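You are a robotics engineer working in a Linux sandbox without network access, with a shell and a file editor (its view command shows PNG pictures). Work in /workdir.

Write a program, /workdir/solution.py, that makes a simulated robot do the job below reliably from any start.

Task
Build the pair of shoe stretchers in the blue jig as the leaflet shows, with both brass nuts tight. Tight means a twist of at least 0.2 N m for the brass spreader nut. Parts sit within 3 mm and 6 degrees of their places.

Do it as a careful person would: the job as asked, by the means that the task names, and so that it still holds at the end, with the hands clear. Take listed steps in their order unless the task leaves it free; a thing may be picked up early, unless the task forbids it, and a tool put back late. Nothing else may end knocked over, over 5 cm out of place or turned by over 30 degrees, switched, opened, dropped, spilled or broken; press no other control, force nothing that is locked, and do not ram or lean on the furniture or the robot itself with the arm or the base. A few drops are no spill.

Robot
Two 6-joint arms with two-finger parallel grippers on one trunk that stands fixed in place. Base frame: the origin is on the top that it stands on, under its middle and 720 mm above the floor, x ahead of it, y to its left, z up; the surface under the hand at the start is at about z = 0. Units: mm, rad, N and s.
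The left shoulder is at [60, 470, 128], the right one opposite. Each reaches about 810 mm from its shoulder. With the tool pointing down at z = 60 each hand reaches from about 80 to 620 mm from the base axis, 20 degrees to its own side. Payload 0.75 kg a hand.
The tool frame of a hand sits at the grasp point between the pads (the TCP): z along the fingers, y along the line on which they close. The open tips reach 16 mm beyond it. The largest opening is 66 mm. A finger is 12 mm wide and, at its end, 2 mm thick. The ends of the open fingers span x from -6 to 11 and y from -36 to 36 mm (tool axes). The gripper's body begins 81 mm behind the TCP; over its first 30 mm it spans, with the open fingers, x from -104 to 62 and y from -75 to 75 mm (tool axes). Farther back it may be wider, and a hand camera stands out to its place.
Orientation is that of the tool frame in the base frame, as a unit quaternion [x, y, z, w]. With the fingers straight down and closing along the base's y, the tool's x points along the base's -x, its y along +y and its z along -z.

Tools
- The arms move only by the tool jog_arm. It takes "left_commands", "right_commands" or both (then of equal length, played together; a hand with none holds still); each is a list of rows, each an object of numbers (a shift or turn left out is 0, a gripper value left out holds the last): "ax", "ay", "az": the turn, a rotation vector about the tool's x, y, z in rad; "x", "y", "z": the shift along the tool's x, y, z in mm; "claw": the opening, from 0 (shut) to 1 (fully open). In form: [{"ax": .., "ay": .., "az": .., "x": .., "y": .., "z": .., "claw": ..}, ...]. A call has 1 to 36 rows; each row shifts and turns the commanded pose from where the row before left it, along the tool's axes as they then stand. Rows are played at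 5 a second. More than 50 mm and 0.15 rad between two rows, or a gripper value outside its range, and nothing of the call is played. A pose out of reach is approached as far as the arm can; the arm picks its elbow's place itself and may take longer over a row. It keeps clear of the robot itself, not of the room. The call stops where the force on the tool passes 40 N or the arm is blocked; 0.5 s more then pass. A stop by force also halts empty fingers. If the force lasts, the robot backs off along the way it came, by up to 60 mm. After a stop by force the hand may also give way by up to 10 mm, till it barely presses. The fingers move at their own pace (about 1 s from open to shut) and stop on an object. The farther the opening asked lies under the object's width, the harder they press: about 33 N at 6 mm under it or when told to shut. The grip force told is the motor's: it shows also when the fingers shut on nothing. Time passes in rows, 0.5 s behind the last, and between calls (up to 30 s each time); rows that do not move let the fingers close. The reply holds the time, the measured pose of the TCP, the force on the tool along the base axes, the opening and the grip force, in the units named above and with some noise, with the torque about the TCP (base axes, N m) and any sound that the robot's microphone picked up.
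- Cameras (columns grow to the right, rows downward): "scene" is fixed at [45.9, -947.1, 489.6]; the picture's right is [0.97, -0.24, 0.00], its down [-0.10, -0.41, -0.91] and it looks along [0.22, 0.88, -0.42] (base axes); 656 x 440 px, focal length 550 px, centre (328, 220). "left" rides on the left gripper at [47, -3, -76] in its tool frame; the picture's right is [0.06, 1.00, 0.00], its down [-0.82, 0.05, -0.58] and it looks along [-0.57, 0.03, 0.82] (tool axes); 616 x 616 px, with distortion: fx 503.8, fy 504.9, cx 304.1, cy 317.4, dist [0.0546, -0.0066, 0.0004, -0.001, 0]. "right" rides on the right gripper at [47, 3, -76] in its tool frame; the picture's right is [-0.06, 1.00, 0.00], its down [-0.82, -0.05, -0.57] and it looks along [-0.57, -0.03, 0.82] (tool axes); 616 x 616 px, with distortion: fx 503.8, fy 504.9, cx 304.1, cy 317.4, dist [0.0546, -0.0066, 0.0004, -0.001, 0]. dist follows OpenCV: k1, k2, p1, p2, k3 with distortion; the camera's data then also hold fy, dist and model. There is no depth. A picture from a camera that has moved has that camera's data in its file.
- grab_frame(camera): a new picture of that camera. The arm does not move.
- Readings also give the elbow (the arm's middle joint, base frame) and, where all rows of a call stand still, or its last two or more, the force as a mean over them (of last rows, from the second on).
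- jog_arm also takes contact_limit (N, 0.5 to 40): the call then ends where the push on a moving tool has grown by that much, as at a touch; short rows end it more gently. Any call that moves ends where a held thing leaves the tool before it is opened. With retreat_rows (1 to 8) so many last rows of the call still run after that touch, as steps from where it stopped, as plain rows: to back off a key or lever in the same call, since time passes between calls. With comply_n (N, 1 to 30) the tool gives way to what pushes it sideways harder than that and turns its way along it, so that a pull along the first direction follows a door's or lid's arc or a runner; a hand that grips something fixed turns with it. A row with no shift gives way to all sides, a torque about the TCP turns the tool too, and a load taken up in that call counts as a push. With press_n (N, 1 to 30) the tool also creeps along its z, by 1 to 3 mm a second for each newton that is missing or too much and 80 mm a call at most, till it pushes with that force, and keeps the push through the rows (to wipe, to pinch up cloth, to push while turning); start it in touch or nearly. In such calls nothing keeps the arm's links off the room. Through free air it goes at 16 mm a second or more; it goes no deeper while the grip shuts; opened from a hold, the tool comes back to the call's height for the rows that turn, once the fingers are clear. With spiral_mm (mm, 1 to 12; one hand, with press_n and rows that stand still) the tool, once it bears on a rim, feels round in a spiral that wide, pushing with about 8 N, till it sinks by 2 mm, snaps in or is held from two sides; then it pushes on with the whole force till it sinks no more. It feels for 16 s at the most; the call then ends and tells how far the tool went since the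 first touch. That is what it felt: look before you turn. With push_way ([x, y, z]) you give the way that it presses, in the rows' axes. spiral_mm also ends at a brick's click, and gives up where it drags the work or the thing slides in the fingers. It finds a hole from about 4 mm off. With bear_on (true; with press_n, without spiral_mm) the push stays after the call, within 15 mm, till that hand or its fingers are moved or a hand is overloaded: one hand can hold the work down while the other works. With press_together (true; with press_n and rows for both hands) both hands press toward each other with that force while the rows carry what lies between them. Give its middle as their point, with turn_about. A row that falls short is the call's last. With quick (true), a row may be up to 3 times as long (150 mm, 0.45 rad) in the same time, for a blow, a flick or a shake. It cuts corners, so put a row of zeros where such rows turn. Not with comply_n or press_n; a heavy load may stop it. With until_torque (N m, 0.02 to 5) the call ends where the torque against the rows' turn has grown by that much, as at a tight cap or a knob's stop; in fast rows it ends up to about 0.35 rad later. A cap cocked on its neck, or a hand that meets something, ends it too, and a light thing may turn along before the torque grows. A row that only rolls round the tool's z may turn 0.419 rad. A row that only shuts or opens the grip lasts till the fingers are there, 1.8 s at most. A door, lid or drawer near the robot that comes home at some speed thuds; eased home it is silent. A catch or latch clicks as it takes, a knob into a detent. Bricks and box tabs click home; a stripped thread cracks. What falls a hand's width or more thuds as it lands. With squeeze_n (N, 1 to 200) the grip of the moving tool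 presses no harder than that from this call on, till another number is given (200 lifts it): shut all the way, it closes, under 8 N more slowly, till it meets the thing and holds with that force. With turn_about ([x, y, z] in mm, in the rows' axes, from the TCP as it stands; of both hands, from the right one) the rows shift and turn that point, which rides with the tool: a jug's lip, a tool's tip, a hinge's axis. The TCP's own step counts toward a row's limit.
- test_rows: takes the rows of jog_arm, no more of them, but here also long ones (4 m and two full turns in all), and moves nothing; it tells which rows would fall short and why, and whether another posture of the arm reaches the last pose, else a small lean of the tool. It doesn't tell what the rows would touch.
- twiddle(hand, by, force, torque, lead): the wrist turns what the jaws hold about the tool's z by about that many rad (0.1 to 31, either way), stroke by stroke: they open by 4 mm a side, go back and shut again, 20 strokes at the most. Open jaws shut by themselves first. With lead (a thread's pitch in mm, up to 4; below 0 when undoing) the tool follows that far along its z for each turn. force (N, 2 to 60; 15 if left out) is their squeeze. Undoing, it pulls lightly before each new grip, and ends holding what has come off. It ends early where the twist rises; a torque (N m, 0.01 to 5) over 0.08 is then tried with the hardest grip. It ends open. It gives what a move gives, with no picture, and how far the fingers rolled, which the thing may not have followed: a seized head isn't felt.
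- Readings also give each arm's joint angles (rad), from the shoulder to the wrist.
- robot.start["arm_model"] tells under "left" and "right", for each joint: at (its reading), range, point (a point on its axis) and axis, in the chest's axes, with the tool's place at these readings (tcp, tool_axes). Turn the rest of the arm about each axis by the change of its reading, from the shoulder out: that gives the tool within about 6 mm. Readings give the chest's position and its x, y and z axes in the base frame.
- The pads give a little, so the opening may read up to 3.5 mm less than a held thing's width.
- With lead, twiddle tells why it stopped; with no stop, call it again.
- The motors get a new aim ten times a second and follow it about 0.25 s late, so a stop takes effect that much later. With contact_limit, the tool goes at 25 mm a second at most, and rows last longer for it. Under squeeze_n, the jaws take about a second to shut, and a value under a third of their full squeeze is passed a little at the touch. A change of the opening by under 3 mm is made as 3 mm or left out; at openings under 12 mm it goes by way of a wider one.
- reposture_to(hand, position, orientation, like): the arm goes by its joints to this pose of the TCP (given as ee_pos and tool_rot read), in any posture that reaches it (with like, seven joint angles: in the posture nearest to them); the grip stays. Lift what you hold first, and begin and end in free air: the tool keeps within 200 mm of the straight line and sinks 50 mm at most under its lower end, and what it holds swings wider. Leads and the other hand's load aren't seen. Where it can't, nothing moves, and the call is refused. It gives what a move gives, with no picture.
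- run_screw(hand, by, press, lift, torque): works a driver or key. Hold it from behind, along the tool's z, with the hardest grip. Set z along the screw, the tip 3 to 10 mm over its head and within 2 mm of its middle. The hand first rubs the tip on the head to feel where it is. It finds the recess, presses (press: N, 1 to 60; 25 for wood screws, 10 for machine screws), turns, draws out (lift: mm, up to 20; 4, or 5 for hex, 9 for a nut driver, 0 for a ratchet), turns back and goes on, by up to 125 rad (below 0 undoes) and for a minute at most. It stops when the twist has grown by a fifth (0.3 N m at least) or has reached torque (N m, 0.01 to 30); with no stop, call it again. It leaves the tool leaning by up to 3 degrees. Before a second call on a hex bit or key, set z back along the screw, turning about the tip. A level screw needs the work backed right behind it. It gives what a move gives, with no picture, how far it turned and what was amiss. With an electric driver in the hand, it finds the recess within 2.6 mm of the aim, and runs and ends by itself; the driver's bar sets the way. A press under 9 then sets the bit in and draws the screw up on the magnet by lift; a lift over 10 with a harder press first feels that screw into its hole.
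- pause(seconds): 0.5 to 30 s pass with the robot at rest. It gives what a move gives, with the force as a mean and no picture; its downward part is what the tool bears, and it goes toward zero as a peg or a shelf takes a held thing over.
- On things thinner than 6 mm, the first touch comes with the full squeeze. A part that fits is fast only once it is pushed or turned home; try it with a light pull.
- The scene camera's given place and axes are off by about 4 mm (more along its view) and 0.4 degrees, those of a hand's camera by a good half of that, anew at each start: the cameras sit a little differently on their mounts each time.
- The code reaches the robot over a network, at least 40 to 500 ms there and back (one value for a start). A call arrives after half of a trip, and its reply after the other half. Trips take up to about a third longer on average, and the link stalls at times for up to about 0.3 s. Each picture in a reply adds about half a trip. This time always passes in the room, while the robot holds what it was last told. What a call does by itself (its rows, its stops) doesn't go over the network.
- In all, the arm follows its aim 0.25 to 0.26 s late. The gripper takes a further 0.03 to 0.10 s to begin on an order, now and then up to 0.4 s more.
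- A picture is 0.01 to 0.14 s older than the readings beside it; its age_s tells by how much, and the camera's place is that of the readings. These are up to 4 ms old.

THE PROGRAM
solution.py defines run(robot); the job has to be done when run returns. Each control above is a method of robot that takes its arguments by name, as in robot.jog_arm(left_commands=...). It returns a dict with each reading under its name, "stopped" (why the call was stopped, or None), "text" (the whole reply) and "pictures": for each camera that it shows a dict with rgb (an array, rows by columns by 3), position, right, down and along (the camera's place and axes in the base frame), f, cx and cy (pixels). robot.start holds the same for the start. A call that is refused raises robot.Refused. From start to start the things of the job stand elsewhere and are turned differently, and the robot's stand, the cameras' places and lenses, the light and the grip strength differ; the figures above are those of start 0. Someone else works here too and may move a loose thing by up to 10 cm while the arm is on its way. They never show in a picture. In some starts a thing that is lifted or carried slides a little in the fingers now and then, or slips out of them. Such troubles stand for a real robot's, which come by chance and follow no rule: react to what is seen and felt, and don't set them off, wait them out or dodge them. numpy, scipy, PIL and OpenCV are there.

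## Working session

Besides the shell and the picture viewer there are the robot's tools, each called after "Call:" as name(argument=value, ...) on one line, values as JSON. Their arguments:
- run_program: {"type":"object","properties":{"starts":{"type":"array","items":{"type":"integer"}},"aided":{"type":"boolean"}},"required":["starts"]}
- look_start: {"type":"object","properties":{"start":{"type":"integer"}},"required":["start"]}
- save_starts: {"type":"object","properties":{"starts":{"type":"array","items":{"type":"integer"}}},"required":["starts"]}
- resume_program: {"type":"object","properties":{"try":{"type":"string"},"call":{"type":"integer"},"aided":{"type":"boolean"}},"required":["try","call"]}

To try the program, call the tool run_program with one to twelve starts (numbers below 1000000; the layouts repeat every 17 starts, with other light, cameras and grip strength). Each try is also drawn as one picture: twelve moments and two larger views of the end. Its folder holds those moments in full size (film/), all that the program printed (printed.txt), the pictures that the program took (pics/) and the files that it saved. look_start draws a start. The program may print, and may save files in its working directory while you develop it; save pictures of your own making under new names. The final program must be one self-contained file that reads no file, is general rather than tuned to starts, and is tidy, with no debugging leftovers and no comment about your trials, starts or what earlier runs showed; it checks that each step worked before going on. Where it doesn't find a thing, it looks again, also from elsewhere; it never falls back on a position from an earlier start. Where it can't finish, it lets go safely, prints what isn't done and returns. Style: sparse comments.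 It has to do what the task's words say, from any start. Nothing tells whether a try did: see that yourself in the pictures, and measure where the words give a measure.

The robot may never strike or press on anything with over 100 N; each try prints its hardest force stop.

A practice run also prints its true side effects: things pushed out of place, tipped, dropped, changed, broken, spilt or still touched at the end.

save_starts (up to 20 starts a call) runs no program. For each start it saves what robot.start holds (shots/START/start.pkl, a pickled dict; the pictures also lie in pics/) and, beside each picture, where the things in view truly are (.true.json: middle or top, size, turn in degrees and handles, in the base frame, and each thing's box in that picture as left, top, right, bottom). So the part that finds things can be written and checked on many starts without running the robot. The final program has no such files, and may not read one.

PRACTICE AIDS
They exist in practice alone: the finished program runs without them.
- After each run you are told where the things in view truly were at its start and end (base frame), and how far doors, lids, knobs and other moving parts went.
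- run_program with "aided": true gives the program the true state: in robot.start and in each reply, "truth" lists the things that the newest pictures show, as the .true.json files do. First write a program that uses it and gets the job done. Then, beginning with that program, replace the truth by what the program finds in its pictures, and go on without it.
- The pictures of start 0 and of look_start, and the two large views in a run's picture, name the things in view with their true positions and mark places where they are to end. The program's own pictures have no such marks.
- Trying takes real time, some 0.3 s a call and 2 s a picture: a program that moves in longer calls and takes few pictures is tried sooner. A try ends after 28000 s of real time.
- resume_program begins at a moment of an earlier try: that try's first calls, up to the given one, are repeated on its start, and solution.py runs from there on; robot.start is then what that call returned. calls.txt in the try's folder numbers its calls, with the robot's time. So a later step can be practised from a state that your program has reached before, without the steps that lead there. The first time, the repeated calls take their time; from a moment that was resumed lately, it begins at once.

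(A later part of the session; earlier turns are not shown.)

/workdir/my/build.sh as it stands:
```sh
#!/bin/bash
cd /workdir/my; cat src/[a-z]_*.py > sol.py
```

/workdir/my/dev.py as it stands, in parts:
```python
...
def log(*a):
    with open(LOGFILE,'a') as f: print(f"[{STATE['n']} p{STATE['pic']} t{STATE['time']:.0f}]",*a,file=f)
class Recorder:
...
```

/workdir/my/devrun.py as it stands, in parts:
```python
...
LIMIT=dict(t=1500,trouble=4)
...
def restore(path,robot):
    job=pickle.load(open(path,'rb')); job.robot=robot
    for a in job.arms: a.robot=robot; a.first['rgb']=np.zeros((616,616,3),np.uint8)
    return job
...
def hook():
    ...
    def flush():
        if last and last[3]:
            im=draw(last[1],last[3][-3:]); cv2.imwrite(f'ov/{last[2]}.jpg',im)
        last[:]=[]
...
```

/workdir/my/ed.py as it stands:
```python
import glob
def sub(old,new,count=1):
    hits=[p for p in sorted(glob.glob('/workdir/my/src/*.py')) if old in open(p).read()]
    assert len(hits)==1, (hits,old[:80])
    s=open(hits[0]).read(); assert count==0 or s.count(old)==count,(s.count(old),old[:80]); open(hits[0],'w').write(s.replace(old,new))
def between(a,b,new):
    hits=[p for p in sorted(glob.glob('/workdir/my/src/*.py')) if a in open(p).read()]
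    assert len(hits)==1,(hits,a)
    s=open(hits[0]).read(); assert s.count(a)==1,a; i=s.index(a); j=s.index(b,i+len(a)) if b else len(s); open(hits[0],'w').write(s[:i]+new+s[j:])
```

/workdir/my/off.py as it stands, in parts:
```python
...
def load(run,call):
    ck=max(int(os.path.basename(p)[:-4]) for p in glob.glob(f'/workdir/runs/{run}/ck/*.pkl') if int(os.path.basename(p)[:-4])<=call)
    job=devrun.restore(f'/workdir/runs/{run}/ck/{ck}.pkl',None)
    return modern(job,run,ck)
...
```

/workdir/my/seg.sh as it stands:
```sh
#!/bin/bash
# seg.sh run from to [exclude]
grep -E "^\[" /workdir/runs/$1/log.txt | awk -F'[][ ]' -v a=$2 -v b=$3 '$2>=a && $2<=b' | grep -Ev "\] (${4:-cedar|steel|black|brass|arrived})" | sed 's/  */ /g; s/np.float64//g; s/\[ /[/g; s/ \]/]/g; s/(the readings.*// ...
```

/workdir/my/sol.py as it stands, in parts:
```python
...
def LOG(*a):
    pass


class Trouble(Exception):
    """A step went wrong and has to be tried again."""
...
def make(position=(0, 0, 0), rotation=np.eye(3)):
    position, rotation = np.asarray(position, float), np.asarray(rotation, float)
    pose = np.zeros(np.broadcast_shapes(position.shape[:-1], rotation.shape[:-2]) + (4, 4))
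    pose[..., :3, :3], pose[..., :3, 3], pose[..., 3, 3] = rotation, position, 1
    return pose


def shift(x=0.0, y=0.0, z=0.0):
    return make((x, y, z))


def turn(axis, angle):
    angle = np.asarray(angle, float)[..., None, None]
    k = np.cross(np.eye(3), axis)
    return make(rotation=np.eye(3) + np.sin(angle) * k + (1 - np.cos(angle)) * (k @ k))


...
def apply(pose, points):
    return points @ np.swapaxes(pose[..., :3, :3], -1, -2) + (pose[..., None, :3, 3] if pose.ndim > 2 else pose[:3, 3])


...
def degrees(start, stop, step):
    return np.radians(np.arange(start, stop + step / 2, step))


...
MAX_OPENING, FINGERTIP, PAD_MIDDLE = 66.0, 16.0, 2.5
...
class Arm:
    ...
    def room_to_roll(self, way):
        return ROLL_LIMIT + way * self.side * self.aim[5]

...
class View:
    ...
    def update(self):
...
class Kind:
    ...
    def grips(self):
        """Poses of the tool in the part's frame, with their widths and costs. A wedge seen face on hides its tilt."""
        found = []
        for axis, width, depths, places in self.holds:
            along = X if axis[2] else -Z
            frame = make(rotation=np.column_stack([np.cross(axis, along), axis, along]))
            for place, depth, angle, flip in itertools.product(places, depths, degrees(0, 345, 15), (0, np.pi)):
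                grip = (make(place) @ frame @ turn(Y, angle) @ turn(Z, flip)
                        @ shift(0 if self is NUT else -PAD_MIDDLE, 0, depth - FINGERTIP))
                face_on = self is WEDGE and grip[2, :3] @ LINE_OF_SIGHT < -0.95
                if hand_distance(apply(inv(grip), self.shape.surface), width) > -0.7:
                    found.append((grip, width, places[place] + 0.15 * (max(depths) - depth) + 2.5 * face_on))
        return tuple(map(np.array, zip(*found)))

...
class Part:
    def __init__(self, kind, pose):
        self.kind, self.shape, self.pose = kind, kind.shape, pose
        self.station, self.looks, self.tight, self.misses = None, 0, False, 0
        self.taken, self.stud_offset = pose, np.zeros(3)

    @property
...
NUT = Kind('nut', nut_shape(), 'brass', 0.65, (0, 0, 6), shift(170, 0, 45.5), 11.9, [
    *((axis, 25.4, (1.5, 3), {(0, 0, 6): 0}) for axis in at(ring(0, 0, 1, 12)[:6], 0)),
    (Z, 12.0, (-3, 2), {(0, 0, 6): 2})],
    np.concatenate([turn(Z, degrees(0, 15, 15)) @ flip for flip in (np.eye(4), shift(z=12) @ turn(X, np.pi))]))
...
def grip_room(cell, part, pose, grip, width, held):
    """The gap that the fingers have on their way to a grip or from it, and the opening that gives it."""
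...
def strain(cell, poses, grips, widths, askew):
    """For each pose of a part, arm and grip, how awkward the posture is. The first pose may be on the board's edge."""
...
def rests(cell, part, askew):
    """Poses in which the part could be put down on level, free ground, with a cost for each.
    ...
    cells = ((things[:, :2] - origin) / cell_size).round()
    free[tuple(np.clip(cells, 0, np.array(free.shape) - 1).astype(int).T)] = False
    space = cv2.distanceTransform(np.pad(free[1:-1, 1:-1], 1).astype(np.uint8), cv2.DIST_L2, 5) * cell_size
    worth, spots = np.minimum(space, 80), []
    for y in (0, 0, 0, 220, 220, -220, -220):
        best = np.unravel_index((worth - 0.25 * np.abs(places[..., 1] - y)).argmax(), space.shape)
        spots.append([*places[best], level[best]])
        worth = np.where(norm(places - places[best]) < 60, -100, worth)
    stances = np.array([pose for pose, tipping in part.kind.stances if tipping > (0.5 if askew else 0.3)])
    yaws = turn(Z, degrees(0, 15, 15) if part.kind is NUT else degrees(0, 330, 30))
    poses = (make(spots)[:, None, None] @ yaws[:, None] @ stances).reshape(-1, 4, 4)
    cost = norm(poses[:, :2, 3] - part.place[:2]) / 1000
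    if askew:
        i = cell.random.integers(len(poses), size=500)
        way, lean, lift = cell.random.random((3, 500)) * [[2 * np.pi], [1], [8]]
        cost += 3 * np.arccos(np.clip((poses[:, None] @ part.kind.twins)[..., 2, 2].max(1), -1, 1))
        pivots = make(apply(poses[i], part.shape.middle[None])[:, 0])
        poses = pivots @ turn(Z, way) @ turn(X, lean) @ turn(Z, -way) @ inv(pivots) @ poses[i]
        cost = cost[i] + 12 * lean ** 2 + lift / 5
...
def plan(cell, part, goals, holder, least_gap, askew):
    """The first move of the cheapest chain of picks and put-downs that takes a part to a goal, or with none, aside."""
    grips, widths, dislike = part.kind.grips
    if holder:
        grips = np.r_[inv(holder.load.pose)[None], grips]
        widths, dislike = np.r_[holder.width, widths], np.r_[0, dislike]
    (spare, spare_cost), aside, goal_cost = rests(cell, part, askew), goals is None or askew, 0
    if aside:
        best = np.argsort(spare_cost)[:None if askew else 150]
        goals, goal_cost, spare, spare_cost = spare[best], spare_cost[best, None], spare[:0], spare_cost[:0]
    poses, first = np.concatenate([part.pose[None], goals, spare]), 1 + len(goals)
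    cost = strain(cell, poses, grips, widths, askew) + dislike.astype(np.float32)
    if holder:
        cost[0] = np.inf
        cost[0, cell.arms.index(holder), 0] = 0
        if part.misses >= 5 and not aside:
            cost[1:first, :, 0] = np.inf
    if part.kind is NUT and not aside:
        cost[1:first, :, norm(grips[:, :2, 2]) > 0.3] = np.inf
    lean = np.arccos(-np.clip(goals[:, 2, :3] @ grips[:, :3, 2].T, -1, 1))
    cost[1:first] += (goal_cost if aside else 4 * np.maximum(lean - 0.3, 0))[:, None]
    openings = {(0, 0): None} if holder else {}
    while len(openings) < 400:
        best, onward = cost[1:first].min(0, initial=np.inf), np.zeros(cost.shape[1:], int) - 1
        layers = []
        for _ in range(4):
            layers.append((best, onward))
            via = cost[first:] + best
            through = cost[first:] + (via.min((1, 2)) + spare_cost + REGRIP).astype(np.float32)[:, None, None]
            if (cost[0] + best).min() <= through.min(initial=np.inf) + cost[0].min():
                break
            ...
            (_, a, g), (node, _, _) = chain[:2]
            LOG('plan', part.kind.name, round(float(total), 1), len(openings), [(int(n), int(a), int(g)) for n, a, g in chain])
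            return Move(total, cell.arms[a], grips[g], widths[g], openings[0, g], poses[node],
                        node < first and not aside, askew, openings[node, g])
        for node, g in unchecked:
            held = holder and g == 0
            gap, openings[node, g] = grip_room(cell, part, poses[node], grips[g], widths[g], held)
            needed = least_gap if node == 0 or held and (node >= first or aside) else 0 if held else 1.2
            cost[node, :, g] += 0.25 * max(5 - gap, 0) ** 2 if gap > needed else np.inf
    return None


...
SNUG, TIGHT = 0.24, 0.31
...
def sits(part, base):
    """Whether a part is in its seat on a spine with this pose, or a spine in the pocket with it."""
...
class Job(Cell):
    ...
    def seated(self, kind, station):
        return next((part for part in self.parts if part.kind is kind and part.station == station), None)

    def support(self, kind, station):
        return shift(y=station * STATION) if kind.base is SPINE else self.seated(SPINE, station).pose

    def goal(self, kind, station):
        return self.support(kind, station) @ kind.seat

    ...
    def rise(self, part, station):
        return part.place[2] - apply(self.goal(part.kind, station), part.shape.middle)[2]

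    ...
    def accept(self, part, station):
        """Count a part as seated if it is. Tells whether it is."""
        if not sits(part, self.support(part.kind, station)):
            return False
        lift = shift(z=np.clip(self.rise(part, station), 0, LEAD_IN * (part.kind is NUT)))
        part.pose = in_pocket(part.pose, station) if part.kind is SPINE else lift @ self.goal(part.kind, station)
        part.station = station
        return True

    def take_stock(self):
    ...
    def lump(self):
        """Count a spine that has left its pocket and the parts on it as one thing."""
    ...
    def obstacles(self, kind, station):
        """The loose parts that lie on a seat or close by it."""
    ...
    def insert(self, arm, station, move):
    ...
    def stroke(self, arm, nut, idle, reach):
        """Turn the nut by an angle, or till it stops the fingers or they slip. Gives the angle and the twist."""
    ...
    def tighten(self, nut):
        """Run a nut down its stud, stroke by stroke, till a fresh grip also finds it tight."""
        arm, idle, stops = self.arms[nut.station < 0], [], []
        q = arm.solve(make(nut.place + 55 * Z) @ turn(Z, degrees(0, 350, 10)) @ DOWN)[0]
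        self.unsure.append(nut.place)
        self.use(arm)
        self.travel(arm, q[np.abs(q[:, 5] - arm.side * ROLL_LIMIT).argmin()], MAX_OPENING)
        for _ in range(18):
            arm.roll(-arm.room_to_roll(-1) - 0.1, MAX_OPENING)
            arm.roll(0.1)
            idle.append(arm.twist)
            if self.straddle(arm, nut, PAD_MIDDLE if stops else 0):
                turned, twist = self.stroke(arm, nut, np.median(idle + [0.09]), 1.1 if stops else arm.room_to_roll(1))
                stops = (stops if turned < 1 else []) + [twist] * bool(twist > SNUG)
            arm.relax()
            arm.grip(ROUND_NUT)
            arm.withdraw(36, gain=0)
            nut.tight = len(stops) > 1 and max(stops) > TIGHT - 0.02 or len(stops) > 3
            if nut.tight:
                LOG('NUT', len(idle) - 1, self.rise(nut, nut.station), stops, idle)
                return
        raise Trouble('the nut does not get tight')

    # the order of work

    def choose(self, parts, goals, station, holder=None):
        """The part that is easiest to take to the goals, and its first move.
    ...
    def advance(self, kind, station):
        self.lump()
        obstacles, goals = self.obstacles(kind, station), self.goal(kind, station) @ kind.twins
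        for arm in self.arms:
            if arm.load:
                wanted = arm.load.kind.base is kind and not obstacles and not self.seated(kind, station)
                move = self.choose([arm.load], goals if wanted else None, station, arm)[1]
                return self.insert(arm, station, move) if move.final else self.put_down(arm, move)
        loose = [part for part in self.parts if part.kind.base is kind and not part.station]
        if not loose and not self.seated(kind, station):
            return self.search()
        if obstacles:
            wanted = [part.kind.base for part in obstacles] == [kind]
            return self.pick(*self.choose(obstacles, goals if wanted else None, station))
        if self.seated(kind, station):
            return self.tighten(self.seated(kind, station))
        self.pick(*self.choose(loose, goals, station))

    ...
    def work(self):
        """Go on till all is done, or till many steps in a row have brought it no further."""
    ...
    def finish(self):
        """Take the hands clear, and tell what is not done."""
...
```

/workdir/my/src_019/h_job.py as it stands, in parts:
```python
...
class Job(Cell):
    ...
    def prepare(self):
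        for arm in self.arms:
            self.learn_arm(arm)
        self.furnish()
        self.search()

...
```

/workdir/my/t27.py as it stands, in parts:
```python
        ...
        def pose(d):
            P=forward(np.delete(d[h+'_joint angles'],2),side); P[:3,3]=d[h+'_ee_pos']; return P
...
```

```bash
cd /workdir/my; python3 - <<'E'
from ed import *
# nut that does not take the thread
sub("""        self.taken, self.stud_offset = pose, np.zeros(3)
""","""        self.taken, self.stud_offset, self.spins, self.reversed = pose, np.zeros(3), 0, False
""")
sub("""        if not sits(part, self.support(part.kind, station)):
            return False
""","""        if not sits(part, self.support(part.kind, station)) or part.reversed and part.pose[2, 2] > 0:
            return False
""")
sub("""        part.station = station
        return True
""","""        part.station, part.reversed = station, False
        return True
""")
sub("""        arm, idle, stops = self.arms[nut.station < 0], [], []
""","""        arm, idle, stops, spins = self.arms[nut.station < 0], [], [], 0
""")
sub("""                turned, twist = self.stroke(arm, nut, np.median(idle + [0.09]), 1.1 if stops else arm.room_to_roll(1))
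                stops = (stops if turned < 1 else []) + [twist] * bool(twist > SNUG)
""","""                down = self.rise(nut, nut.station) < 0.15
                turned, twist = self.stroke(arm, nut, np.median(idle + [0.09]), 1.1 if stops else arm.room_to_roll(1))
                stops = (stops if turned < 1 else []) + [twist] * bool(twist > SNUG)
                spins += down and turned > 3 and not stops
""")
sub("""                return
        raise Trouble('the nut does not get tight')
""","""                return
            if spins > 3:
                break
        nut.spins += spins
        raise Trouble('the nut does not get tight')

    def reverse_free_nuts(self):
        \"\"\"A nut that lies on its wedge and still spins has not taken the thread. It is to go on the other way up.\"\"\"
        for part in self.parts:
            if part.spins > 7 and part.station and self.rise(part, part.station) < 2.2:
                part.station, part.spins, part.reversed = None, 0, True
                LOG('REVERSE')
""")
sub("""        self.lump()
        obstacles,""","""        self.lump()
        self.reverse_free_nuts()
        obstacles,""")
sub("""    stances = np.array([pose for pose, tipping in part.kind.stances if tipping > (0.5 if askew else 0.3)])
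    yaws = turn(Z, degrees(0, 15, 15) if part.kind is NUT else degrees(0, 330, 30))
""","""    least = 0.5 if askew else 0 if part.reversed else 0.3
    stances = np.array([pose for pose, tipping in part.kind.stances if tipping > least])
    yaws = turn(Z, degrees(0, 15, 15) if part.kind is NUT and least else degrees(0, 330, 30))
""")
sub("""    if aside:
        best = np.argsort(spare_cost)[:None if askew else 150]
        goals, goal_cost, spare, spare_cost = spare[best], spare_cost[best, None], spare[:0], spare_cost[:0]
""","""    if aside:
        best = np.argsort(spare_cost)[:None if askew else 150]
        goals, goal_cost, spare, spare_cost = spare[best], spare_cost[best, None], spare[:0], spare_cost[:0]
    elif part.reversed:
        goals = goals[goals[:, 2, 2] < 0]
""")
E
./build.sh
cat >> devrun.py <<'E'
def resume(robot,ck,prepare=None,**limit):
    LIMIT.update(limit); robot=Recorder(robot); flush=hook()
    job=restore(ck,robot); fill(job)
    if prepare: prepare(job)
    try:
        try: job.work()
        finally: job.finish()
    except End as e: log('END',e); print('END',e)
    except Exception: log(traceback.format_exc()); print(traceback.format_exc()[-600:])
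    flush(); log('cpu',time.process_time())
def fill(job):
    for p in job.parts+[a.load for a in job.arms if a.load]:
        for k,v in dict(spins=0,reversed=False).items(): p.__dict__.setdefault(k,v)
E
cat > t53.py <<'E'
from off import *
import time
print([(np.round(p[2,:3],2).tolist(),round(t,2)) for p,t in NUT.stances])
job=load('025_start2012',626); devrun.fill(job)
sol.LOG=print
nut=job.seated(NUT,1); nut.spins=8
job.reverse_free_nuts()
obs=job.obstacles(NUT,1); print([(p.kind.name,p.place) for p in obs])
goals=job.goal(NUT,1)@NUT.twins
part=nut
for k in range(5):
    t=time.time(); part,move=job.choose([part],goals,1)
    print(move.arm.name,'tool z',(part.pose@move.grip)[:3,2].round(2),'->',(move.pose@move.grip)[:3,2].round(2),'nut z',move.pose[:3,2].round(2),apply(move.pose,NUT.shape.middle).round(),move.width,move.before,move.after,move.final,round(time.time()-t,1))
    part.pose=move.pose
    if move.final: break
E
python3 t53.py
```

```text
[([-0.0, 0.0, -1.0], np.float64(1.13)), ([0.0, 0.0, 1.0], np.float64(1.13)), ([1.0, 0.1, 0.0], np.float64(0.1)), ([0.88, -0.47, 0.0], np.float64(0.1)), ([0.63, 0.77, 0.0], np.float64(0.1)), ([0.47, -0.88, 0.0], np.float64(0.1)), ([0.1, 1.0, 0.0], np.float64(0.1)), ([-0.1, -1.0, 0.0], np.float64(0.1)), ([-0.47, 0.88, 0.0], np.float64(0.1)), ([-0.63, -0.77, 0.0], np.float64(0.1)), ([-0.88, 0.47, 0.0], np.float64(0.1)), ([-0.96, -0.29, 0.0], np.float64(0.1))]
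REVERSE
[('nut', array([52.29, 53.72, 73.54]))]
no plan 1 1.2 False
no plan 1 -1 False
plan nut 0.7 44 [(0, 0, 48), (8, 0, 48)]
left tool z [ 0.  0. -1.] -> [-0.   -0.02 -1.  ] nut z [0.   0.02 1.  ] [-240.  220.    8.] 25.4 43.4 43.4 False 2.0
no plan 1 1.2 False
no plan 1 -1 False
plan nut 0.7 18 [(0, 0, 48), (10, 0, 48)]
left tool z [-0.   -0.02 -1.  ] -> [-0.02  0.05 -1.  ] nut z [ 0.02 -0.05  1.  ] [-68. 220.  20.] 25.4 43.4 43.4 False 2.1
no plan 1 1.2 False
no plan 1 -1 False
plan nut 0.4 56 [(0, 0, 49), (1, 0, 49)]
left tool z [-0.02  0.05 -1.  ] -> [-0.   -0.07 -1.  ] nut z [0.   0.07 1.  ] [-68. 220.  18.] 25.4 43.4 43.4 False 2.2
no plan 1 1.2 False
no plan 1 -1 False
plan nut 0.7 76 [(0, 0, 0), (1, 0, 0)]
left tool z [-0.   -0.07 -1.  ] -> [-0.04  0.04 -1.  ] nut z [ 0.04 -0.04  1.  ] [-68. 220.  19.] 25.4 43.4 43.4 False 2.3
no plan 1 1.2 False
no plan 1 -1 False
plan nut 0.6 75 [(0, 0, 96), (1, 0, 96)]
left tool z [-0.04  0.04 -1.  ] -> [-0.    0.07 -1.  ] nut z [ 0.   -0.07  1.  ] [-68. 220.  18.] 25.4 43.4 43.4 False 2.1
```

```bash
cd /workdir/my; python3 - <<'E'
from ed import *
sub("""                grip = (make(place) @ frame @ turn(Y, angle) @ turn(Z, flip)
                        @ shift(0 if self is NUT else -PAD_MIDDLE, 0, depth - FINGERTIP))
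""","""                aside = 4 * (abs(np.sin(2 * angle)) > 0.9) if self is NUT else PAD_MIDDLE
                grip = make(place) @ frame @ turn(Y, angle) @ turn(Z, flip) @ shift(-aside, 0, depth - FINGERTIP)
""")
E
./build.sh; python3 t53.py; sed -n 1,208p src/f_cell.py
```

```text
[([-0.0, 0.0, -1.0], np.float64(1.13)), ([0.0, 0.0, 1.0], np.float64(1.13)), ([1.0, 0.1, 0.0], np.float64(0.1)), ([0.88, -0.47, 0.0], np.float64(0.1)), ([0.63, 0.77, 0.0], np.float64(0.1)), ([0.47, -0.88, 0.0], np.float64(0.1)), ([0.1, 1.0, 0.0], np.float64(0.1)), ([-0.1, -1.0, 0.0], np.float64(0.1)), ([-0.47, 0.88, 0.0], np.float64(0.1)), ([-0.63, -0.77, 0.0], np.float64(0.1)), ([-0.88, 0.47, 0.0], np.float64(0.1)), ([-0.96, -0.29, 0.0], np.float64(0.1))]
REVERSE
[('nut', array([52.29, 53.72, 73.54]))]
no plan 1 1.2 False
no plan 1 -1 False
plan nut 0.7 44 [(0, 0, 48), (8, 0, 48)]
left tool z [ 0.  0. -1.] -> [-0.   -0.02 -1.  ] nut z [0.   0.02 1.  ] [-240.  220.    8.] 25.4 43.4 43.4 False 2.1
no plan 1 1.2 False
no plan 1 -1 False
plan nut 0.7 18 [(0, 0, 48), (10, 0, 48)]
left tool z [-0.   -0.02 -1.  ] -> [-0.02  0.05 -1.  ] nut z [ 0.02 -0.05  1.  ] [-68. 220.  20.] 25.4 43.4 43.4 False 1.6
no plan 1 1.2 False
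no plan 1 -1 False
plan nut 0.4 56 [(0, 0, 49), (1, 0, 49)]
left tool z [-0.02  0.05 -1.  ] -> [-0.   -0.07 -1.  ] nut z [0.   0.07 1.  ] [-68. 220.  18.] 25.4 43.4 43.4 False 2.4
no plan 1 1.2 False
no plan 1 -1 False
plan nut 0.7 76 [(0, 0, 0), (1, 0, 0)]
left tool z [-0.   -0.07 -1.  ] -> [-0.04  0.04 -1.  ] nut z [ 0.04 -0.04  1.  ] [-68. 220.  19.] 25.4 43.4 43.4 False 2.0
no plan 1 1.2 False
no plan 1 -1 False
plan nut 0.6 75 [(0, 0, 96), (1, 0, 96)]
left tool z [-0.04  0.04 -1.  ] -> [-0.    0.07 -1.  ] nut z [ 0.   -0.07  1.  ] [-68. 220.  18.] 25.4 43.4 43.4 False 2.2
# ---------------------------------------------------------------- moving among things

HAND_PLANES = [planes_of(points) for points in HAND_BODY]
FINGER_PLANES = planes_of(FINGER)
HAND_POINTS = np.vstack([skin(points, 16.0) for points in HAND_BODY])
FINGER_POINTS = skin(FINGER, 7.0)


def hand_distance(points, opening):
    """How far points, given in the tool's frame, keep from the hand."""
    points = points[(np.abs(points - [-23, 0, -107]) < [115, 106, 153]).all(1)]
    if not len(points):
        return 30.0
    folded = np.c_[points[:, 0], np.abs(points[:, 1]) - opening / 2, points[:, 2]]
    upper = points[points[:, 2] < -33]
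    return min([30.0, outside(FINGER_PLANES, folded).min()]
               + [outside(planes, upper).min() for planes in HAND_PLANES if len(upper)])


class Cell:
    """The two arms and what is known of the things around them."""

    def __init__(self, robot):
        self.arms = [Arm(robot, 'left'), Arm(robot, 'right')]
        self.parts, self.fixtures, self.ceiling, self.failures = [], [], 110.0, []
        self.random = np.random.default_rng(0)

    @staticmethod
    def rest(arm):
        return inverse(shift(230, -arm.side * 150, 90) @ DOWN, arm.side)

    def furnish(self, low=-280, high=280):
        """Set up the things that stand fast, with the leaflet between these y."""
        base, margins = self.arms[0].root @ make(-self.arms[0].shoulder), []
        solids = [apply(base, at(ring(0, 0, 55), -10, 70)), apply(base, at(ring(0, 0, 35), 0, 500)),
                  np.vstack([at(box(166, 420, low, high), 0), at(box(350, 420, low, high), 280)])]
        for arm in self.arms:
            solids += [apply(arm.root, at(ring(0, 0, 90), -128, 60)), apply(arm.root, at(ring(0, 0, 116), -138, -106))]
            margins.append(planes_of(apply(arm.root, at(ring(0, 0, 110, 24), -50, 60))))
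        self.furniture = Shape()
        for points in solids:
            self.furniture.solid(points, drawn=False)
        self.fixtures = [planes_of(BOARD), planes_of(JIG.hull), *self.furniture.solids, *margins]

    def find_leaflet(self, views):
        """Narrow the leaflet's place down to where no bare table shows."""
        y = np.arange(-300, 301, 5.0)
        points = np.stack(np.meshgrid((200, 210, 220, 230), y, 0.0), -1)[:, :, 0]
        for view in views:
            view.cover((), Shape())
        bare = (np.array([view.evidence(points, 'table') for view in views]) > 0).all(2).any(0)
        middles = y[np.abs(y) <= 75]
        clash = (np.abs(y - middles[:, None]) < 205) @ bare.astype(int)
        middles = middles[clash <= clash.min() + 1]
        self.furnish(middles.min() - 215, middles.max() + 215)

    def others(self, *but):
        return [part for part in self.parts if part not in but]

    def blockers(self, *but, view=None):
        """Shapes and poses of the parts, with the one that the hand holds in a picture."""
        held = [(view.arm.load.shape, view.tool @ view.arm.load.pose)] if view and view.arm.load else []
        return [(part.shape, part.pose) for part in self.others(*but)] + held

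    def clearance(self, tool, opening, load=None, ignore=None):
        """The least gap between the hand, with a load whose pose is given in the tool's frame, and its surroundings."""
        mine = [FINGER_POINTS + Y * opening / 2, (FINGER_POINTS + Y * opening / 2) * [1, -1, 1], HAND_POINTS]
        if load:
            mine.append(apply(load.pose, load.shape.sparse))
        mine = apply(tool, np.vstack(mine))
        gap = mine[:, 2].min() - self.ceiling
        low, high = mine.min(0), mine.max(0)
        for planes in self.fixtures:
            if ((np.where(planes[:, :3] > 0, low, high) * planes[:, :3]).sum(1) + planes[:, 3]).max() < 30:
                gap = min(gap, outside(planes, mine).min())
        middle, reach = (low + high) / 2, (high - low) / 2 + 30
        near = np.vstack([PEGS.surface] + [part.points for part in self.others(ignore)
                                           if (np.abs(part.place - middle) < reach + part.shape.radius).all()])
        near = apply(inv(tool), near[((near > low - 30) & (near < high + 30)).all(1)])
        gap = min(gap, hand_distance(near, opening))
        if load and len(near):
            near = apply(inv(load.pose), near)
            near = near[norm(near - load.shape.middle) < load.shape.radius + 30]
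            if len(near):
                gap = min(gap, outside(load.shape.envelope, near).min())
        return gap

    def travel(self, arm, goal, opening=None, direct=False):
        """Go to joint readings by the lowest arch that keeps clear of everything, or else by way of the rest pose."""
        span, width, ends = goal - arm.aim, max(arm.opening, opening or 0), arm.tool(np.array([arm.q, goal]))
        count = int(max(norm((ends[1] - ends[0])[:3, 3]) / (25 if arm.load else 40), np.abs(span).max() / 0.13)) + 2
        at_ends = np.array([self.clearance(tool, width, arm.load) - 2 for tool in ends])
        best = (-np.inf, None, None)
        for lift, steep in ((0, 0), (.07, 0), (.07, 1), (.15, 0), (.15, 1), (.28, 0), (.28, 1), (.45, 1)):
            t = np.linspace(0, 1, count + 1)
            arch = np.minimum(1, 4 * np.minimum(t, 1 - t))
            if steep:
                t, arch = np.r_[0, 0, t, 1, 1], np.r_[0, .5, np.ones(count + 1), .5, 0]
            path = arm.aim + np.outer(t, span) + np.outer(arch * lift, ARCH)
            path[1:-1] = np.clip(path[1:-1], LOWEST, HIGHEST)
            spare = least = np.inf
            for tool in arm.tool(np.vstack([path[1:-1], (path[1:] + path[:-1]) / 2])):
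                gap = self.clearance(tool, width, arm.load)
                wanted = min(26, *(at_ends + 0.35 * norm((tool - ends)[:, :3, 3])))
                spare, least = min(spare, gap - wanted, 4 * (gap - min(*at_ends, 12))), min(least, gap)
                if spare <= best[0]:
                    break
            best = max(best, (spare, least, path), key=lambda option: option[0])
            if spare >= 0:
                break
        LOG('way', lift, steep, round(best[0], 1), round(best[1], 1), at_ends)
        if best[1] >= min(*at_ends, 3) - 3:
            return arm.follow([*best[2][1:], goal], opening)
        if direct:
            raise Trouble(f'the {arm.name} arm finds no free way')
        for stop in (self.rest(arm), goal):
            self.travel(arm, stop, opening, direct=True)

    def park(self, arm):
        if np.abs(arm.q - self.rest(arm)).max() > 0.1:
            self.travel(arm, self.rest(arm), direct=True)

    def use(self, arm):
        self.park(self.arms[arm is self.arms[0]])

    def snap(self, arm):
        view = View(arm, arm.picture())
        calibrate(view, self.blockers(view=view))
        return view

    def viewpoints(self, arm, targets, distances, pitches=degrees(-10, 35, 15)):
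        """Joint readings and camera poses from which the arm can look straight at the targets."""
        facing = (turn(Z, degrees(0, 340, 20))[:, None] @ turn(Y, pitches) @ DOWN).reshape(-1, 4, 4)
        facing = facing @ make(rotation=arm.eye[:3, :3])
        cameras = np.concatenate([make(target) @ facing @ shift(z=-d) for target in targets for d in distances])
        q, margin = arm.solve(cameras @ inv(arm.eye))
        fine = (margin > 0) & (q[:, 2] > 0.58)
        return q[fine], cameras[fine]

    def visit(self, arm, q, cost, gap=20):
        """Take a picture from the cheapest free one of these joint readings. Gives it with its index."""
        self.use(arm)
        for i in np.argsort(cost)[:150]:
            if np.isfinite(cost[i]) and self.clearance(arm.tool(q[i]), MAX_OPENING) > gap:
                self.travel(arm, q[i], MAX_OPENING)
                return self.snap(arm), i
        raise Trouble(f'the {arm.name} arm finds no place to look from')

    def find_bench(self, arm):
        """Look for the jig, and take it as the arm's frame."""
        probe = View(arm, arm.first)
        for distance, x in itertools.product((390, 430), (330, 260, 400)):
            q, cameras = self.viewpoints(arm, [(x, 0, JIG_TOP)], [distance], degrees(-10, 30, 5))
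            rim = at(skin(at(JIG_RIM, 0, 1), 20)[:, :2] * 1.15, JIG_TOP) + X * x
            shown = np.array([probe.sees(rim).mean() for probe.pose in cameras])
            self.use(arm)
            self.travel(arm, q[np.argmax(shown - cameras[:, 2, 2] - 0.03 * norm(q - arm.q))], MAX_OPENING)
            view = View(arm, arm.picture())
            jig = find_jig(view)
            if jig is not None:
                arm.base = inv(jig) @ arm.base
                view.update()
                if calibrate(view, ()):
                    return
                arm.base = make(arm.shoulder)
        raise Trouble('the jig is not to be seen')

    def learn_arm(self, arm):
        """Look at the jig from the places that tell most about the arm."""
        if not arm.sightings:
            self.find_bench(arm)
        probe = View(arm, arm.first)
        q, cameras = self.viewpoints(arm, [(x, arm.side * 25, JIG_TOP) for x in (-50, 40)], (230, 280, 340))
        jacobians, rim = arm.camera_model(q)[1], skin(at(JIG_RIM, JIG_TOP - 1, JIG_TOP), 20)
        rim = rim[(np.abs(rim[:, :2]) > JIG_RIM.max(0) - 10).any(1)]
        shown = np.array([probe.sees(rim).mean() for probe.pose in cameras])
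        fixed = 20 * np.maximum(0.4 - shown, 0) + 0.3 * np.maximum(-arm.side * cameras[:, 1, 3] - 50, 0)
        for _ in range(16):
            spread, span = arm.doubt(cameras, jacobians)
            news = np.linalg.slogdet(np.linalg.inv(VIEW_NOISE) @ spread)[1]
            risk = np.maximum(span - 45 * shown, 0) * (span > 10)
            fixed[self.visit(arm, q, fixed + 0.5 * risk + 0.5 * norm((q - arm.q) * TRAVEL) - news)[1]] = np.inf
            if arm.calibrated:
                return
        raise Trouble(f'the {arm.name} camera does not make out the jig')

    def survey(self, arm):
        """Pictures that show every place on the arm's side of the table twice."""
        grid = np.mgrid[-290:231:40, -20:521:40].reshape(2, -1).T * [1, arm.side] + self.random.uniform(-15, 15, 2)
        places = at(grid, 20)
        blocked = np.array([outside(planes, places) < 10 for planes in self.furniture.solids])
        places = places[~blocked.any(0) | (places[:, 0] > 150) & (np.abs(places[:, 1]) > 170)]
        targets = places[self.random.permutation(len(places))[:70]]
        q, cameras = self.viewpoints(arm, targets, (310,), degrees(10, 35, 12))
        probe, shown = View(arm, arm.first), []
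        around = places[:, None] + at(ring(0, 0, 45, 6), 0)
        for probe.pose in cameras:
            shown.append(probe.sees(around).all(1) & (unit(probe.pose[:3, 3] - places)[:, 2] > 0.75))
        shown, views = np.array(shown), []
        need = 2.0 * shown.any(0)
        while len(views) < 14 and (shown @ need).max() > 5:
            view, i = self.visit(arm, q, -(shown @ need) / (4 + norm((q - arm.q) * TRAVEL)))
            views.append(view)
            need = np.where(shown[i], (need > 1) * 0.5, need)
            shown[norm(cameras[:, :3, 3] - cameras[i, :3, 3]) < 50] = False
        return views
```

```bash
cd /workdir/my; cat > t54.py <<'E'
from off import *
job=load('025_start2012',626); devrun.fill(job)
sol.LOG=print
nut=job.seated(NUT,1); nut.spins=8
job.reverse_free_nuts()
grips,widths,dislike=NUT.grips
tilt=np.degrees(np.arccos(-grips[:,2,2].clip(-1,1))).round()
print(len(grips),np.unique(tilt[widths>20],return_counts=True))
spare,sc=rests(job,nut,False)
poses=np.concatenate([nut.pose[None],spare])
cost=strain(job,poses,grips,widths,False)
ok=np.isfinite(cost).any(1)
zz=poses[:,2,2].round()
for z in (1,0,-1):
    m=(zz==z); m[0]=False
    print(z,m.sum(),np.unique(tilt[ok[m].any(0)&(widths>20)],return_counts=True))
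print('start',np.unique(tilt[ok[0]&(widths>20)],return_counts=True))
up,side,down=(ok[1:][zz[1:]==z].any(0) for z in (1,0,-1))
print(tilt[up&side],tilt[down&side])
for g in np.nonzero(up&side)[0][:4]:
    for z in (1,0):
        n=np.nonzero(ok[:,g]&(zz==z))[0][-1]
        print(g,z,cost[n,:,g],grip_room(job,nut,poses[n],grips[g],widths[g],False))
E
python3 t54.py
```

```text
REVERSE
672 (array([  0.,  15.,  30.,  45.,  60.,  75.,  90., 105., 120., 135., 150., 165., 180.]), array([24, 48, 48, 48, 48, 48, 48, 48, 48, 48, 48, 48, 24]))
1 84 (array([ 0., 15., 30., 45.]), array([24, 36, 24, 12]))
0 840 (array([ 45.,  60.,  75.,  90., 105., 120., 135.]), array([24, 46, 48, 48, 48, 46, 24]))
-1 84 (array([135., 150., 165., 180.]), array([12, 24, 36, 24]))
start (array([ 0., 15., 30., 45.]), array([22, 30, 34, 32]))
[] []
```

```bash
cd /workdir/my; python3 - <<'E'
from ed import *
between("""        found = []
        for axis, width, depths, places in self.holds:""","""                face_on =""","""        found, slants = [], [(angle, 0 if self is NUT else PAD_MIDDLE) for angle in degrees(0, 345, 15)]
        if self is NUT:
            slants += [(angle, 4) for angle in np.radians([50, 130, 230, 310])]
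        for axis, width, depths, places in self.holds:
            along = X if axis[2] else -Z
            frame = make(rotation=np.column_stack([np.cross(axis, along), axis, along]))
            for place, depth, (angle, aside), flip in itertools.product(places, depths, slants, (0, np.pi)):
                grip = make(place) @ frame @ turn(Y, angle) @ turn(Z, flip) @ shift(-aside, 0, depth - FINGERTIP)
""")
E
./build.sh; python3 t54.py; python3 t53.py
```

```text
REVERSE
784 (array([  0.,  15.,  30.,  45.,  50.,  60.,  75.,  90., 105., 120., 130., 135., 150., 165., 180.]), array([24, 48, 48, 48, 48, 48, 48, 48, 48, 48, 48, 48, 48, 48, 24]))
1 84 (array([ 0., 15., 30., 50.]), array([24, 36, 24, 12]))
0 840 (array([ 45.,  50.,  60.,  75.,  90., 105., 120., 130., 135.]), array([27, 45, 46, 48, 48, 48, 46, 45, 27]))
-1 84 (array([130., 150., 165., 180.]), array([12, 24, 36, 24]))
start (array([ 0., 15., 30., 45., 50.]), array([22, 30, 34, 32, 28]))
[50. 50. 50. 50. 50. 50. 50. 50. 50. 50. 50.] [130. 130. 130. 130. 130. 130. 130. 130. 130. 130. 130.]
49 1 [ inf 1.94] (np.float64(1.5886185914347877), np.float64(43.4))
49 0 [ inf 1.02] (np.float64(-8.440800257437687), np.float64(31.4))
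54 1 [ inf 1.93] (np.float64(1.5886185914347877), np.float64(43.4))
54 0 [ inf 1.23] (np.float64(4.7198518452164535), np.float64(43.4))
161 1 [ inf 1.52] (np.float64(1.5886185914347877), np.float64(43.4))
161 0 [ inf 0.98] (np.float64(-17.715447750818875), np.float64(31.4))
166 1 [2.82 2.09] (np.float64(1.5886185914347877), np.float64(43.4))
166 0 [ inf 0.98] (np.float64(6.111413228261121), np.float64(43.4))
[([-0.0, 0.0, -1.0], np.float64(1.13)), ([0.0, 0.0, 1.0], np.float64(1.13)), ([1.0, 0.1, 0.0], np.float64(0.1)), ([0.88, -0.47, 0.0], np.float64(0.1)), ([0.63, 0.77, 0.0], np.float64(0.1)), ([0.47, -0.88, 0.0], np.float64(0.1)), ([0.1, 1.0, 0.0], np.float64(0.1)), ([-0.1, -1.0, 0.0], np.float64(0.1)), ([-0.47, 0.88, 0.0], np.float64(0.1)), ([-0.63, -0.77, 0.0], np.float64(0.1)), ([-0.88, 0.47, 0.0], np.float64(0.1)), ([-0.96, -0.29, 0.0], np.float64(0.1))]
REVERSE
[('nut', array([52.29, 53.72, 73.54]))]
no plan 1 1.2 False
no plan 1 -1 False
plan nut 0.7 44 [(0, 0, 56), (8, 0, 56)]
left tool z [ 0.  0. -1.] -> [-0.   -0.02 -1.  ] nut z [0.   0.02 1.  ] [-240.  220.    8.] 25.4 43.4 43.4 False 16.1
no plan 1 1.2 False
no plan 1 -1 False
plan nut 0.7 18 [(0, 0, 56), (10, 0, 56)]
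left tool z [-0.   -0.02 -1.  ] -> [-0.02  0.05 -1.  ] nut z [ 0.02 -0.05  1.  ] [-68. 220.  20.] 25.4 43.4 43.4 False 13.3
no plan 1 1.2 False
no plan 1 -1 False
plan nut 0.4 56 [(0, 0, 57), (1, 0, 57)]
left tool z [-0.02  0.05 -1.  ] -> [-0.   -0.07 -1.  ] nut z [0.   0.07 1.  ] [-68. 220.  18.] 25.4 43.4 43.4 False 12.4
no plan 1 1.2 False
no plan 1 -1 False
plan nut 0.7 76 [(0, 0, 0), (1, 0, 0)]
left tool z [-0.   -0.07 -1.  ] -> [-0.04  0.04 -1.  ] nut z [ 0.04 -0.04  1.  ] [-68. 220.  19.] 25.4 43.4 43.4 False 14.9
no plan 1 1.2 False
no plan 1 -1 False
plan nut 0.6 75 [(0, 0, 112), (1, 0, 112)]
left tool z [-0.04  0.04 -1.  ] -> [-0.    0.07 -1.  ] nut z [ 0.   -0.07  1.  ] [-68. 220.  18.] 25.4 43.4 43.4 False 16.7
```

```bash
cd /workdir/my; python3 - <<'E'
from ed import *
sub("    while len(openings) < 400:","    while len(openings) < 500:")
sub("""            cost[node, :, g] += 0.25 * max(5 - gap, 0) ** 2 if gap > needed else np.inf
""","""            choosy = len(openings) < 300
            cost[node, :, g] += choosy * 0.25 * max(5 - gap, 0) ** 2 if gap > needed else np.inf
""")
E
./build.sh; python3 t53.py
```

```text
[([-0.0, 0.0, -1.0], np.float64(1.13)), ([0.0, 0.0, 1.0], np.float64(1.13)), ([1.0, 0.1, 0.0], np.float64(0.1)), ([0.88, -0.47, 0.0], np.float64(0.1)), ([0.63, 0.77, 0.0], np.float64(0.1)), ([0.47, -0.88, 0.0], np.float64(0.1)), ([0.1, 1.0, 0.0], np.float64(0.1)), ([-0.1, -1.0, 0.0], np.float64(0.1)), ([-0.47, 0.88, 0.0], np.float64(0.1)), ([-0.63, -0.77, 0.0], np.float64(0.1)), ([-0.88, 0.47, 0.0], np.float64(0.1)), ([-0.96, -0.29, 0.0], np.float64(0.1))]
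REVERSE
[('nut', array([52.29, 53.72, 73.54]))]
plan nut 18.5 305 [(0, 0, 491), (590, 0, 491), (590, 0, 501), (675, 0, 501), (675, 0, 80), (1, 0, 80)]
left tool z [ 0.61  0.35 -0.71] -> [-0.72 -0.05 -0.69] nut z [0.96 0.29 0.  ] [-68. 220.  24.] 25.4 43.4 31.4 False 6.4
plan nut 13.5 252 [(0, 0, 501), (603, 0, 501), (603, 0, 25), (1, 0, 25)]
left tool z [ 0.56  0.35 -0.75] -> [-0.66 -0.38 -0.64] nut z [ 0.  0. -1.] [-68. 220.  17.] 25.4 35.4 43.4 False 9.3
plan nut 0.5 58 [(0, 0, 25), (1, 0, 25)]
left tool z [-0.  0. -1.] -> [-0. -0. -1.] nut z [-0. -0. -1.] [52. 54. 73.] 25.4 43.4 43.4 True 1.5
```

```bash
cd /workdir; sed -n 1,3p runs/025_start2012/calls.txt | cut -c1-150; grep -E "^ *62[4-7]\b" runs/025_start2012/calls.txt | cut -c1-150; cat > solution.py <<'E'
import sys; sys.path.insert(0,'/workdir/my'); import devrun
def run(robot): devrun.resume(robot,'/workdir/runs/025_start2012/ck/626.pkl',t=3400,trouble=10)
E
```

```text
1 1.6 s pause
2 1.7 s grab_frame
3 3.5 s pause
624 1253.4 s grab_frame
625 1257.0 s jog_arm
626 1257.2 s grab_frame
627 1261.6 s jog_arm
```

Call:
resume_program(try="025_start2012", call=626)

```text
start 2012: the program ran to its end; ended at 2795 s after 1224 calls; force stops 0; side effects: none; picture: runs/026_start2012/film.png
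truly, at the start (base frame, mm): stretcher spine middle [343.0, 175.0, 39.0], turned -90.0 degrees; cedar toe half middle [407.0, -233.0, 27.0], turned -90.0 degrees; cedar toe half middle [407.0, -166.0, 27.0], turned -90.0 degrees; cedar heel block middle [234.0, -172.0, 32.0], turned -111.0 degrees; spreader wedge middle [465.0, 365.0, 24.0], turned -111.0 degrees; stretcher spine middle [343.0, 270.0, 39.0], turned -90.0 degrees; cedar toe half middle [407.0, -368.0, 27.0], turned -90.0 degrees; cedar toe half middle [407.0, -301.0, 27.0], turned -90.0 degrees; cedar heel block middle [207.0, -288.0, 32.0], turned 75.0 degrees; spreader wedge middle [414.0, 376.0, 24.0], turned -89.0 degrees; brass spreader nut middle [232.0, 428.0, 12.0], turned -64.0 degrees; brass spreader nut middle [292.0, -401.0, 17.0], turned 30.0 degrees; stretcher jig middle [348.0, 0.0, 18.0], turned -90.0 degrees; stretcher board middle [348.0, 0.0, 11.0], turned -90.0 degrees; leaflet middle [618.0, 40.0, 133.0], turned -91.0 degrees
truly, at the end (base frame, mm): stretcher spine middle [333.0, -55.0, 50.0], turned -90.0 degrees; cedar toe half middle [423.0, 82.0, 42.0], turned -90.0 degrees; cedar toe half middle [422.0, 29.0, 42.0], turned -90.0 degrees; cedar heel block middle [253.0, 56.0, 46.0], turned -90.0 degrees; spreader wedge middle [400.0, -56.0, 53.0], turned 89.0 degrees; stretcher spine middle [333.0, 56.0, 50.0], turned -90.0 degrees; cedar toe half middle [423.0, -29.0, 42.0], turned -91.0 degrees; cedar toe half middle [422.0, -82.0, 42.0], turned -91.0 degrees; cedar heel block middle [253.0, -54.0, 46.0], turned -91.0 degrees; spreader wedge middle [400.0, 55.0, 53.0], turned 93.0 degrees; brass spreader nut middle [400.0, 55.0, 73.0], turned -125.0 degrees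; brass spreader nut middle [400.0, -55.0, 73.0], turned 145.0 degrees; stretcher jig middle [348.0, 0.0, 18.0], turned -90.0 degrees; stretcher board middle [348.0, 0.0, 11.0], turned -90.0 degrees; leaflet middle [618.0, 40.0, 133.0], turned -91.0 degrees
```

```bash
cd /workdir/my; cp pure_024.py ../solution.py; W=170 ./seg.sh 026_start2012 0 9999 "cedar|steel|black|brass|arrived|settle|way|miss|review (left|right|heel|wedge|spine)|twist|trace|spine |round nut|straddle" | head -100
```

```text
[0 p-1 t0] -- nut 1
[4 p0 t1262] nut 0.79 0.2 [0.53 -0.03 0.]
[53 p1 t1314] nut 0.81 0.0 [0.05 0.88 -0.]
[101 p2 t1364] nut 0.83 0.0 [0.28 0.27 -0.]
[148 p3 t1413] nut 0.83 0.0 [0.47 0.3 0.]
[189 p4 t1453] nut 0.8 0.0 [0.57 -0.09 -0.]
[232 p4 t1496] TROUBLE the nut does not get tight
[240 p7 t1509] review nut 1 [52.79 55.57 73.3] 0.89 0.57 [0.32 0.28 0.79 0.16 0.25 -0.26]
[240 p7 t1509] -- nut 1
[244 p8 t1519] nut 0.8 0.8 [0.63 -0.26 -0.]
[275 p9 t1551] nut 0.81 0.0 [0.31 0.45 0.]
[321 p10 t1598] nut 0.83 0.0 [0.76 0.27 -0.]
[365 p11 t1644] nut 0.82 0.0 [0.85 0.37 0.]
[407 p12 t1686] nut 0.81 0.0 [0.89 0.39 -0.]
[453 p12 t1735] TROUBLE the nut does not get tight
[461 p15 t1748] review nut 1 [52.83 55.62 73.3] 0.85 0.55 [0.3 -0.13 0.28 -0.37 0.15 -0.01]
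[461 p15 t1748] -- nut 1
[461 p15 t1748] REVERSE
[461 p15 t1748] plan nut 18.5 310 [(0, 0, 111), (705, 0, 111), (705, 0, 53), (483, 0, 53), (483, 0, 80), (1, 0, 80)]
[463 p16 t1756] confirm nut 0.55 0.2 0.0 3
[467 p16 t1764] at grip [[1.35 0.46 2.15]]
[468 p16 t1765] gripped 29.0 25.4
[468 p16 t1765] TROUBLE the grip on the nut has failed
[479 p19 t1784] review nut None [52.95 55.8 73.58] 0.86 0.53 [0.11 -0.03 0.42 0.14 0.27 -2.69]
[479 p19 t1784] -- nut 1
[479 p19 t1784] plan nut 19.2 321 [(0, 0, 390), (722, 0, 390), (722, 0, 501), (687, 0, 501), (687, 0, 81), (1, 0, 81)]
[481 p20 t1792] confirm nut 0.85 0.1 0.0 4
[485 p20 t1800] at grip [[-0.51 0.87 0.14]]
[486 p20 t1802] gripped 38.9 25.4
[486 p20 t1802] TROUBLE the grip on the nut has failed
[497 p23 t1823] review nut None [53.04 55.66 73.99] 0.87 0.6 [-0.1 0.7 0.07 -0.23 -0.09 -2.41]
[497 p23 t1823] -- nut 1
[497 p23 t1823] plan nut 19.8 344 [(0, 1, 174), (896, 1, 174), (896, 1, 162), (171, 1, 162), (171, 0, 417), (2, 0, 417)]
[500 p24 t1835] confirm nut 0.41 0.5 0.0 5
[505 p24 t1845] at grip [[0.75 0.77 0.87]]
[506 p24 t1846] gripped 31.1 25.4
[506 p24 t1846] TROUBLE the grip on the nut has failed
[518 p27 t1872] review nut None [52.94 56.39 74.07] 0.89 0.64 [0.02 -0.51 -0.34 0.3 -0.05 1.79]
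[518 p27 t1872] -- nut 1
[518 p27 t1872] plan nut 20.9 311 [(0, 0, 622), (655, 0, 622), (655, 0, 610), (615, 0, 610), (615, 0, 80), (1, 0, 80)]
[520 p28 t1882] confirm nut 0.39 0.3 0.0 6
[523 p28 t1888] at grip [[0.34 0.5 0.26]]
[524 p28 t1889] gripped 24.2 25.4
[526 p29 t1891] load 0.72 [-0.42 -0.03 -0.39 -0.01 1.77 0.09] 24.2
[526 p29 t1891] -- nut 1
[526 p29 t1891] plan nut 23.7 288 [(0, 0, 0), (655, 0, 0), (655, 0, 611), (603, 0, 611), (603, 0, 361), (2, 0, 361)]
[528 p30 t1902] load 0.76 [-0.5 -0.07 -0.26 -0.35 -2. -0.28] 24.2
[530 p30 t1906] put [-0.18 0.37 0.69]
[535 p31 t1913] rests 0.51 ((0.1285399308019998), (0.01657064813648336))
[541 p34 t1926] review nut None [-68. 220. 23.79] 0.64 1.0 [-0.66 -0.56 -1.08 -2.76 3.98 0.05]
[541 p34 t1926] instead 0.91 ('nut', array([-67.8 , 217.11, 23.55]))
[547 p37 t1938] -- nut 1
[547 p37 t1938] plan nut 8.6 164 [(0, 1, 1), (10, 1, 1), (10, 0, 337), (2, 0, 337)]
[547 p37 t1938] plan nut 13.5 92 [(0, 0, 162), (21, 0, 162), (21, 0, 360), (4, 0, 360)]
[549 p38 t1946] confirm nut 0.8 0.1 0.3 1
[553 p38 t1954] at grip [[-0.14 0.94 0.63]]
[554 p38 t1955] gripped 25.1 25.4
[556 p39 t1957] load 0.91 [0.67 -0.06 0.13 0.01 -0.09 0.3] 25.1
[556 p39 t1957] -- nut 1
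[556 p39 t1957] plan nut 12.1 74 [(0, 0, 0), (21, 0, 0), (21, 0, 361), (4, 0, 361)]
[558 p40 t1965] load 0.93 [0. 0.07 -0. -0.02 -0.04 0.05] 25.1
[561 p40 t1972] put [0.76 0.99 0.54]
[566 p41 t1977] rests 0.85 ((0.7222222818620124), (3.155030499240845e-05))
[566 p41 t1977] -- nut 1
[566 p41 t1977] plan nut 8.6 164 [(0, 1, 1), (10, 1, 1), (10, 0, 337), (2, 0, 337)]
[566 p41 t1977] plan nut 1.7 57 [(0, 0, 360), (4, 0, 360)]
[568 p42 t1983] confirm nut 0.82 0.3 0.0 0
[571 p42 t1988] at grip [[-0.02 0.98 1.4]]
[572 p42 t1990] gripped 24.6 25.4
[574 p43 t1991] load 0.75 [-0.11 0.04 -0.22 -0.46 -0.5 0.22] 24.4
[574 p43 t1991] -- nut 1
[574 p43 t1991] plan nut 1.2 3 [(0, 0, 0), (3, 0, 0)]
[576 p44 t1998] load 0.74 [0.02 0.04 0.01 -0.43 -1.02 0.13] 24.4
[582 p45 t2010] load 0.71 [-0.01 0.01 -0.01 -0.15 -0.29 -0.27] 24.4
[584 p46 t2013] load 0.73 [0.01 0.02 0. 0.19 -0.95 -0.08] 24.4
[585 p46 t2016] STOPPED jog_arm stopped in row 3 (left hand): the force on the tool changed by as much as was asked; the commanded pose now lies on the row's line, as far
[585 p46 t2016] touch
[585 p46 t2016] down [0.38 0.49 9.05]
[590 p47 t2021] SET nut 1 0.78 0.79 [-0.56 -0. -0.] [-0.23 -0.01 -0.94 -0.12 -0.73 0.09]
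[590 p47 t2021] -- nut 1
[595 p48 t2032] nut 0.72 5.6 [-0.1 -0.01 -0.]
[624 p49 t2066] nut 0.76 4.7 [-0.03 0.11 -0.]
[655 p50 t2097] nut 0.77 3.8 [0.16 0.12 -0.]
[683 p51 t2127] nut 0.77 3.0 [0.23 0.06 0.]
[716 p52 t2161] nut 0.77 2.1 [0.18 0.09 0.]
[754 p53 t2205] nut 0.78 1.2 [0.23 -0.06 0.]
[783 p54 t2235] nut 0.79 0.3 [0.19 0.17 -0.]
[827 p55 t2280] nut 0.82 0.0 [0.06 -0.18 0.]
[843 p55 t2299] NUT 7 0.0 [(0.2863490200126064), (0.35217918180653357)] [(0.10297154565985497), (0.09453710021475009), (0.07496858807794197), (0.08971980710499693), (0.12
[849 p58 t2310] review nut 1 [51.82 55.18 73.3] 0.9 0.57 [0.01 0.11 0.28 0.26 0.08 -0.22]
[849 p58 t2310] -- nut -1
[849 p58 t2310] plan nut 0.5 40 [(0, 1, 0), (1, 1, 0)]
[852 p59 t2322] confirm nut 0.8 0.1 0.0 0
[857 p59 t2332] at grip [[-0.97 -1.23 1.05]]
[858 p59 t2333] gripped 23.9 25.4
[860 p60 t2335] load 0.78 [-0.01 0.2 -0.11 -0.42 1.2 0.09] 23.9
[860 p60 t2335] -- nut -1
[860 p60 t2335] plan nut 0.0 3 [(0, 1, 0), (1, 1, 0)]
[863 p61 t2344] load 0.72 [-0.07 0.01 -0.04 0.61 0.85 0.05] 23.9
[868 p62 t2354] load 0.72 [0.08 0.05 0.04 0.12 -2.39 0.12] 23.9
```

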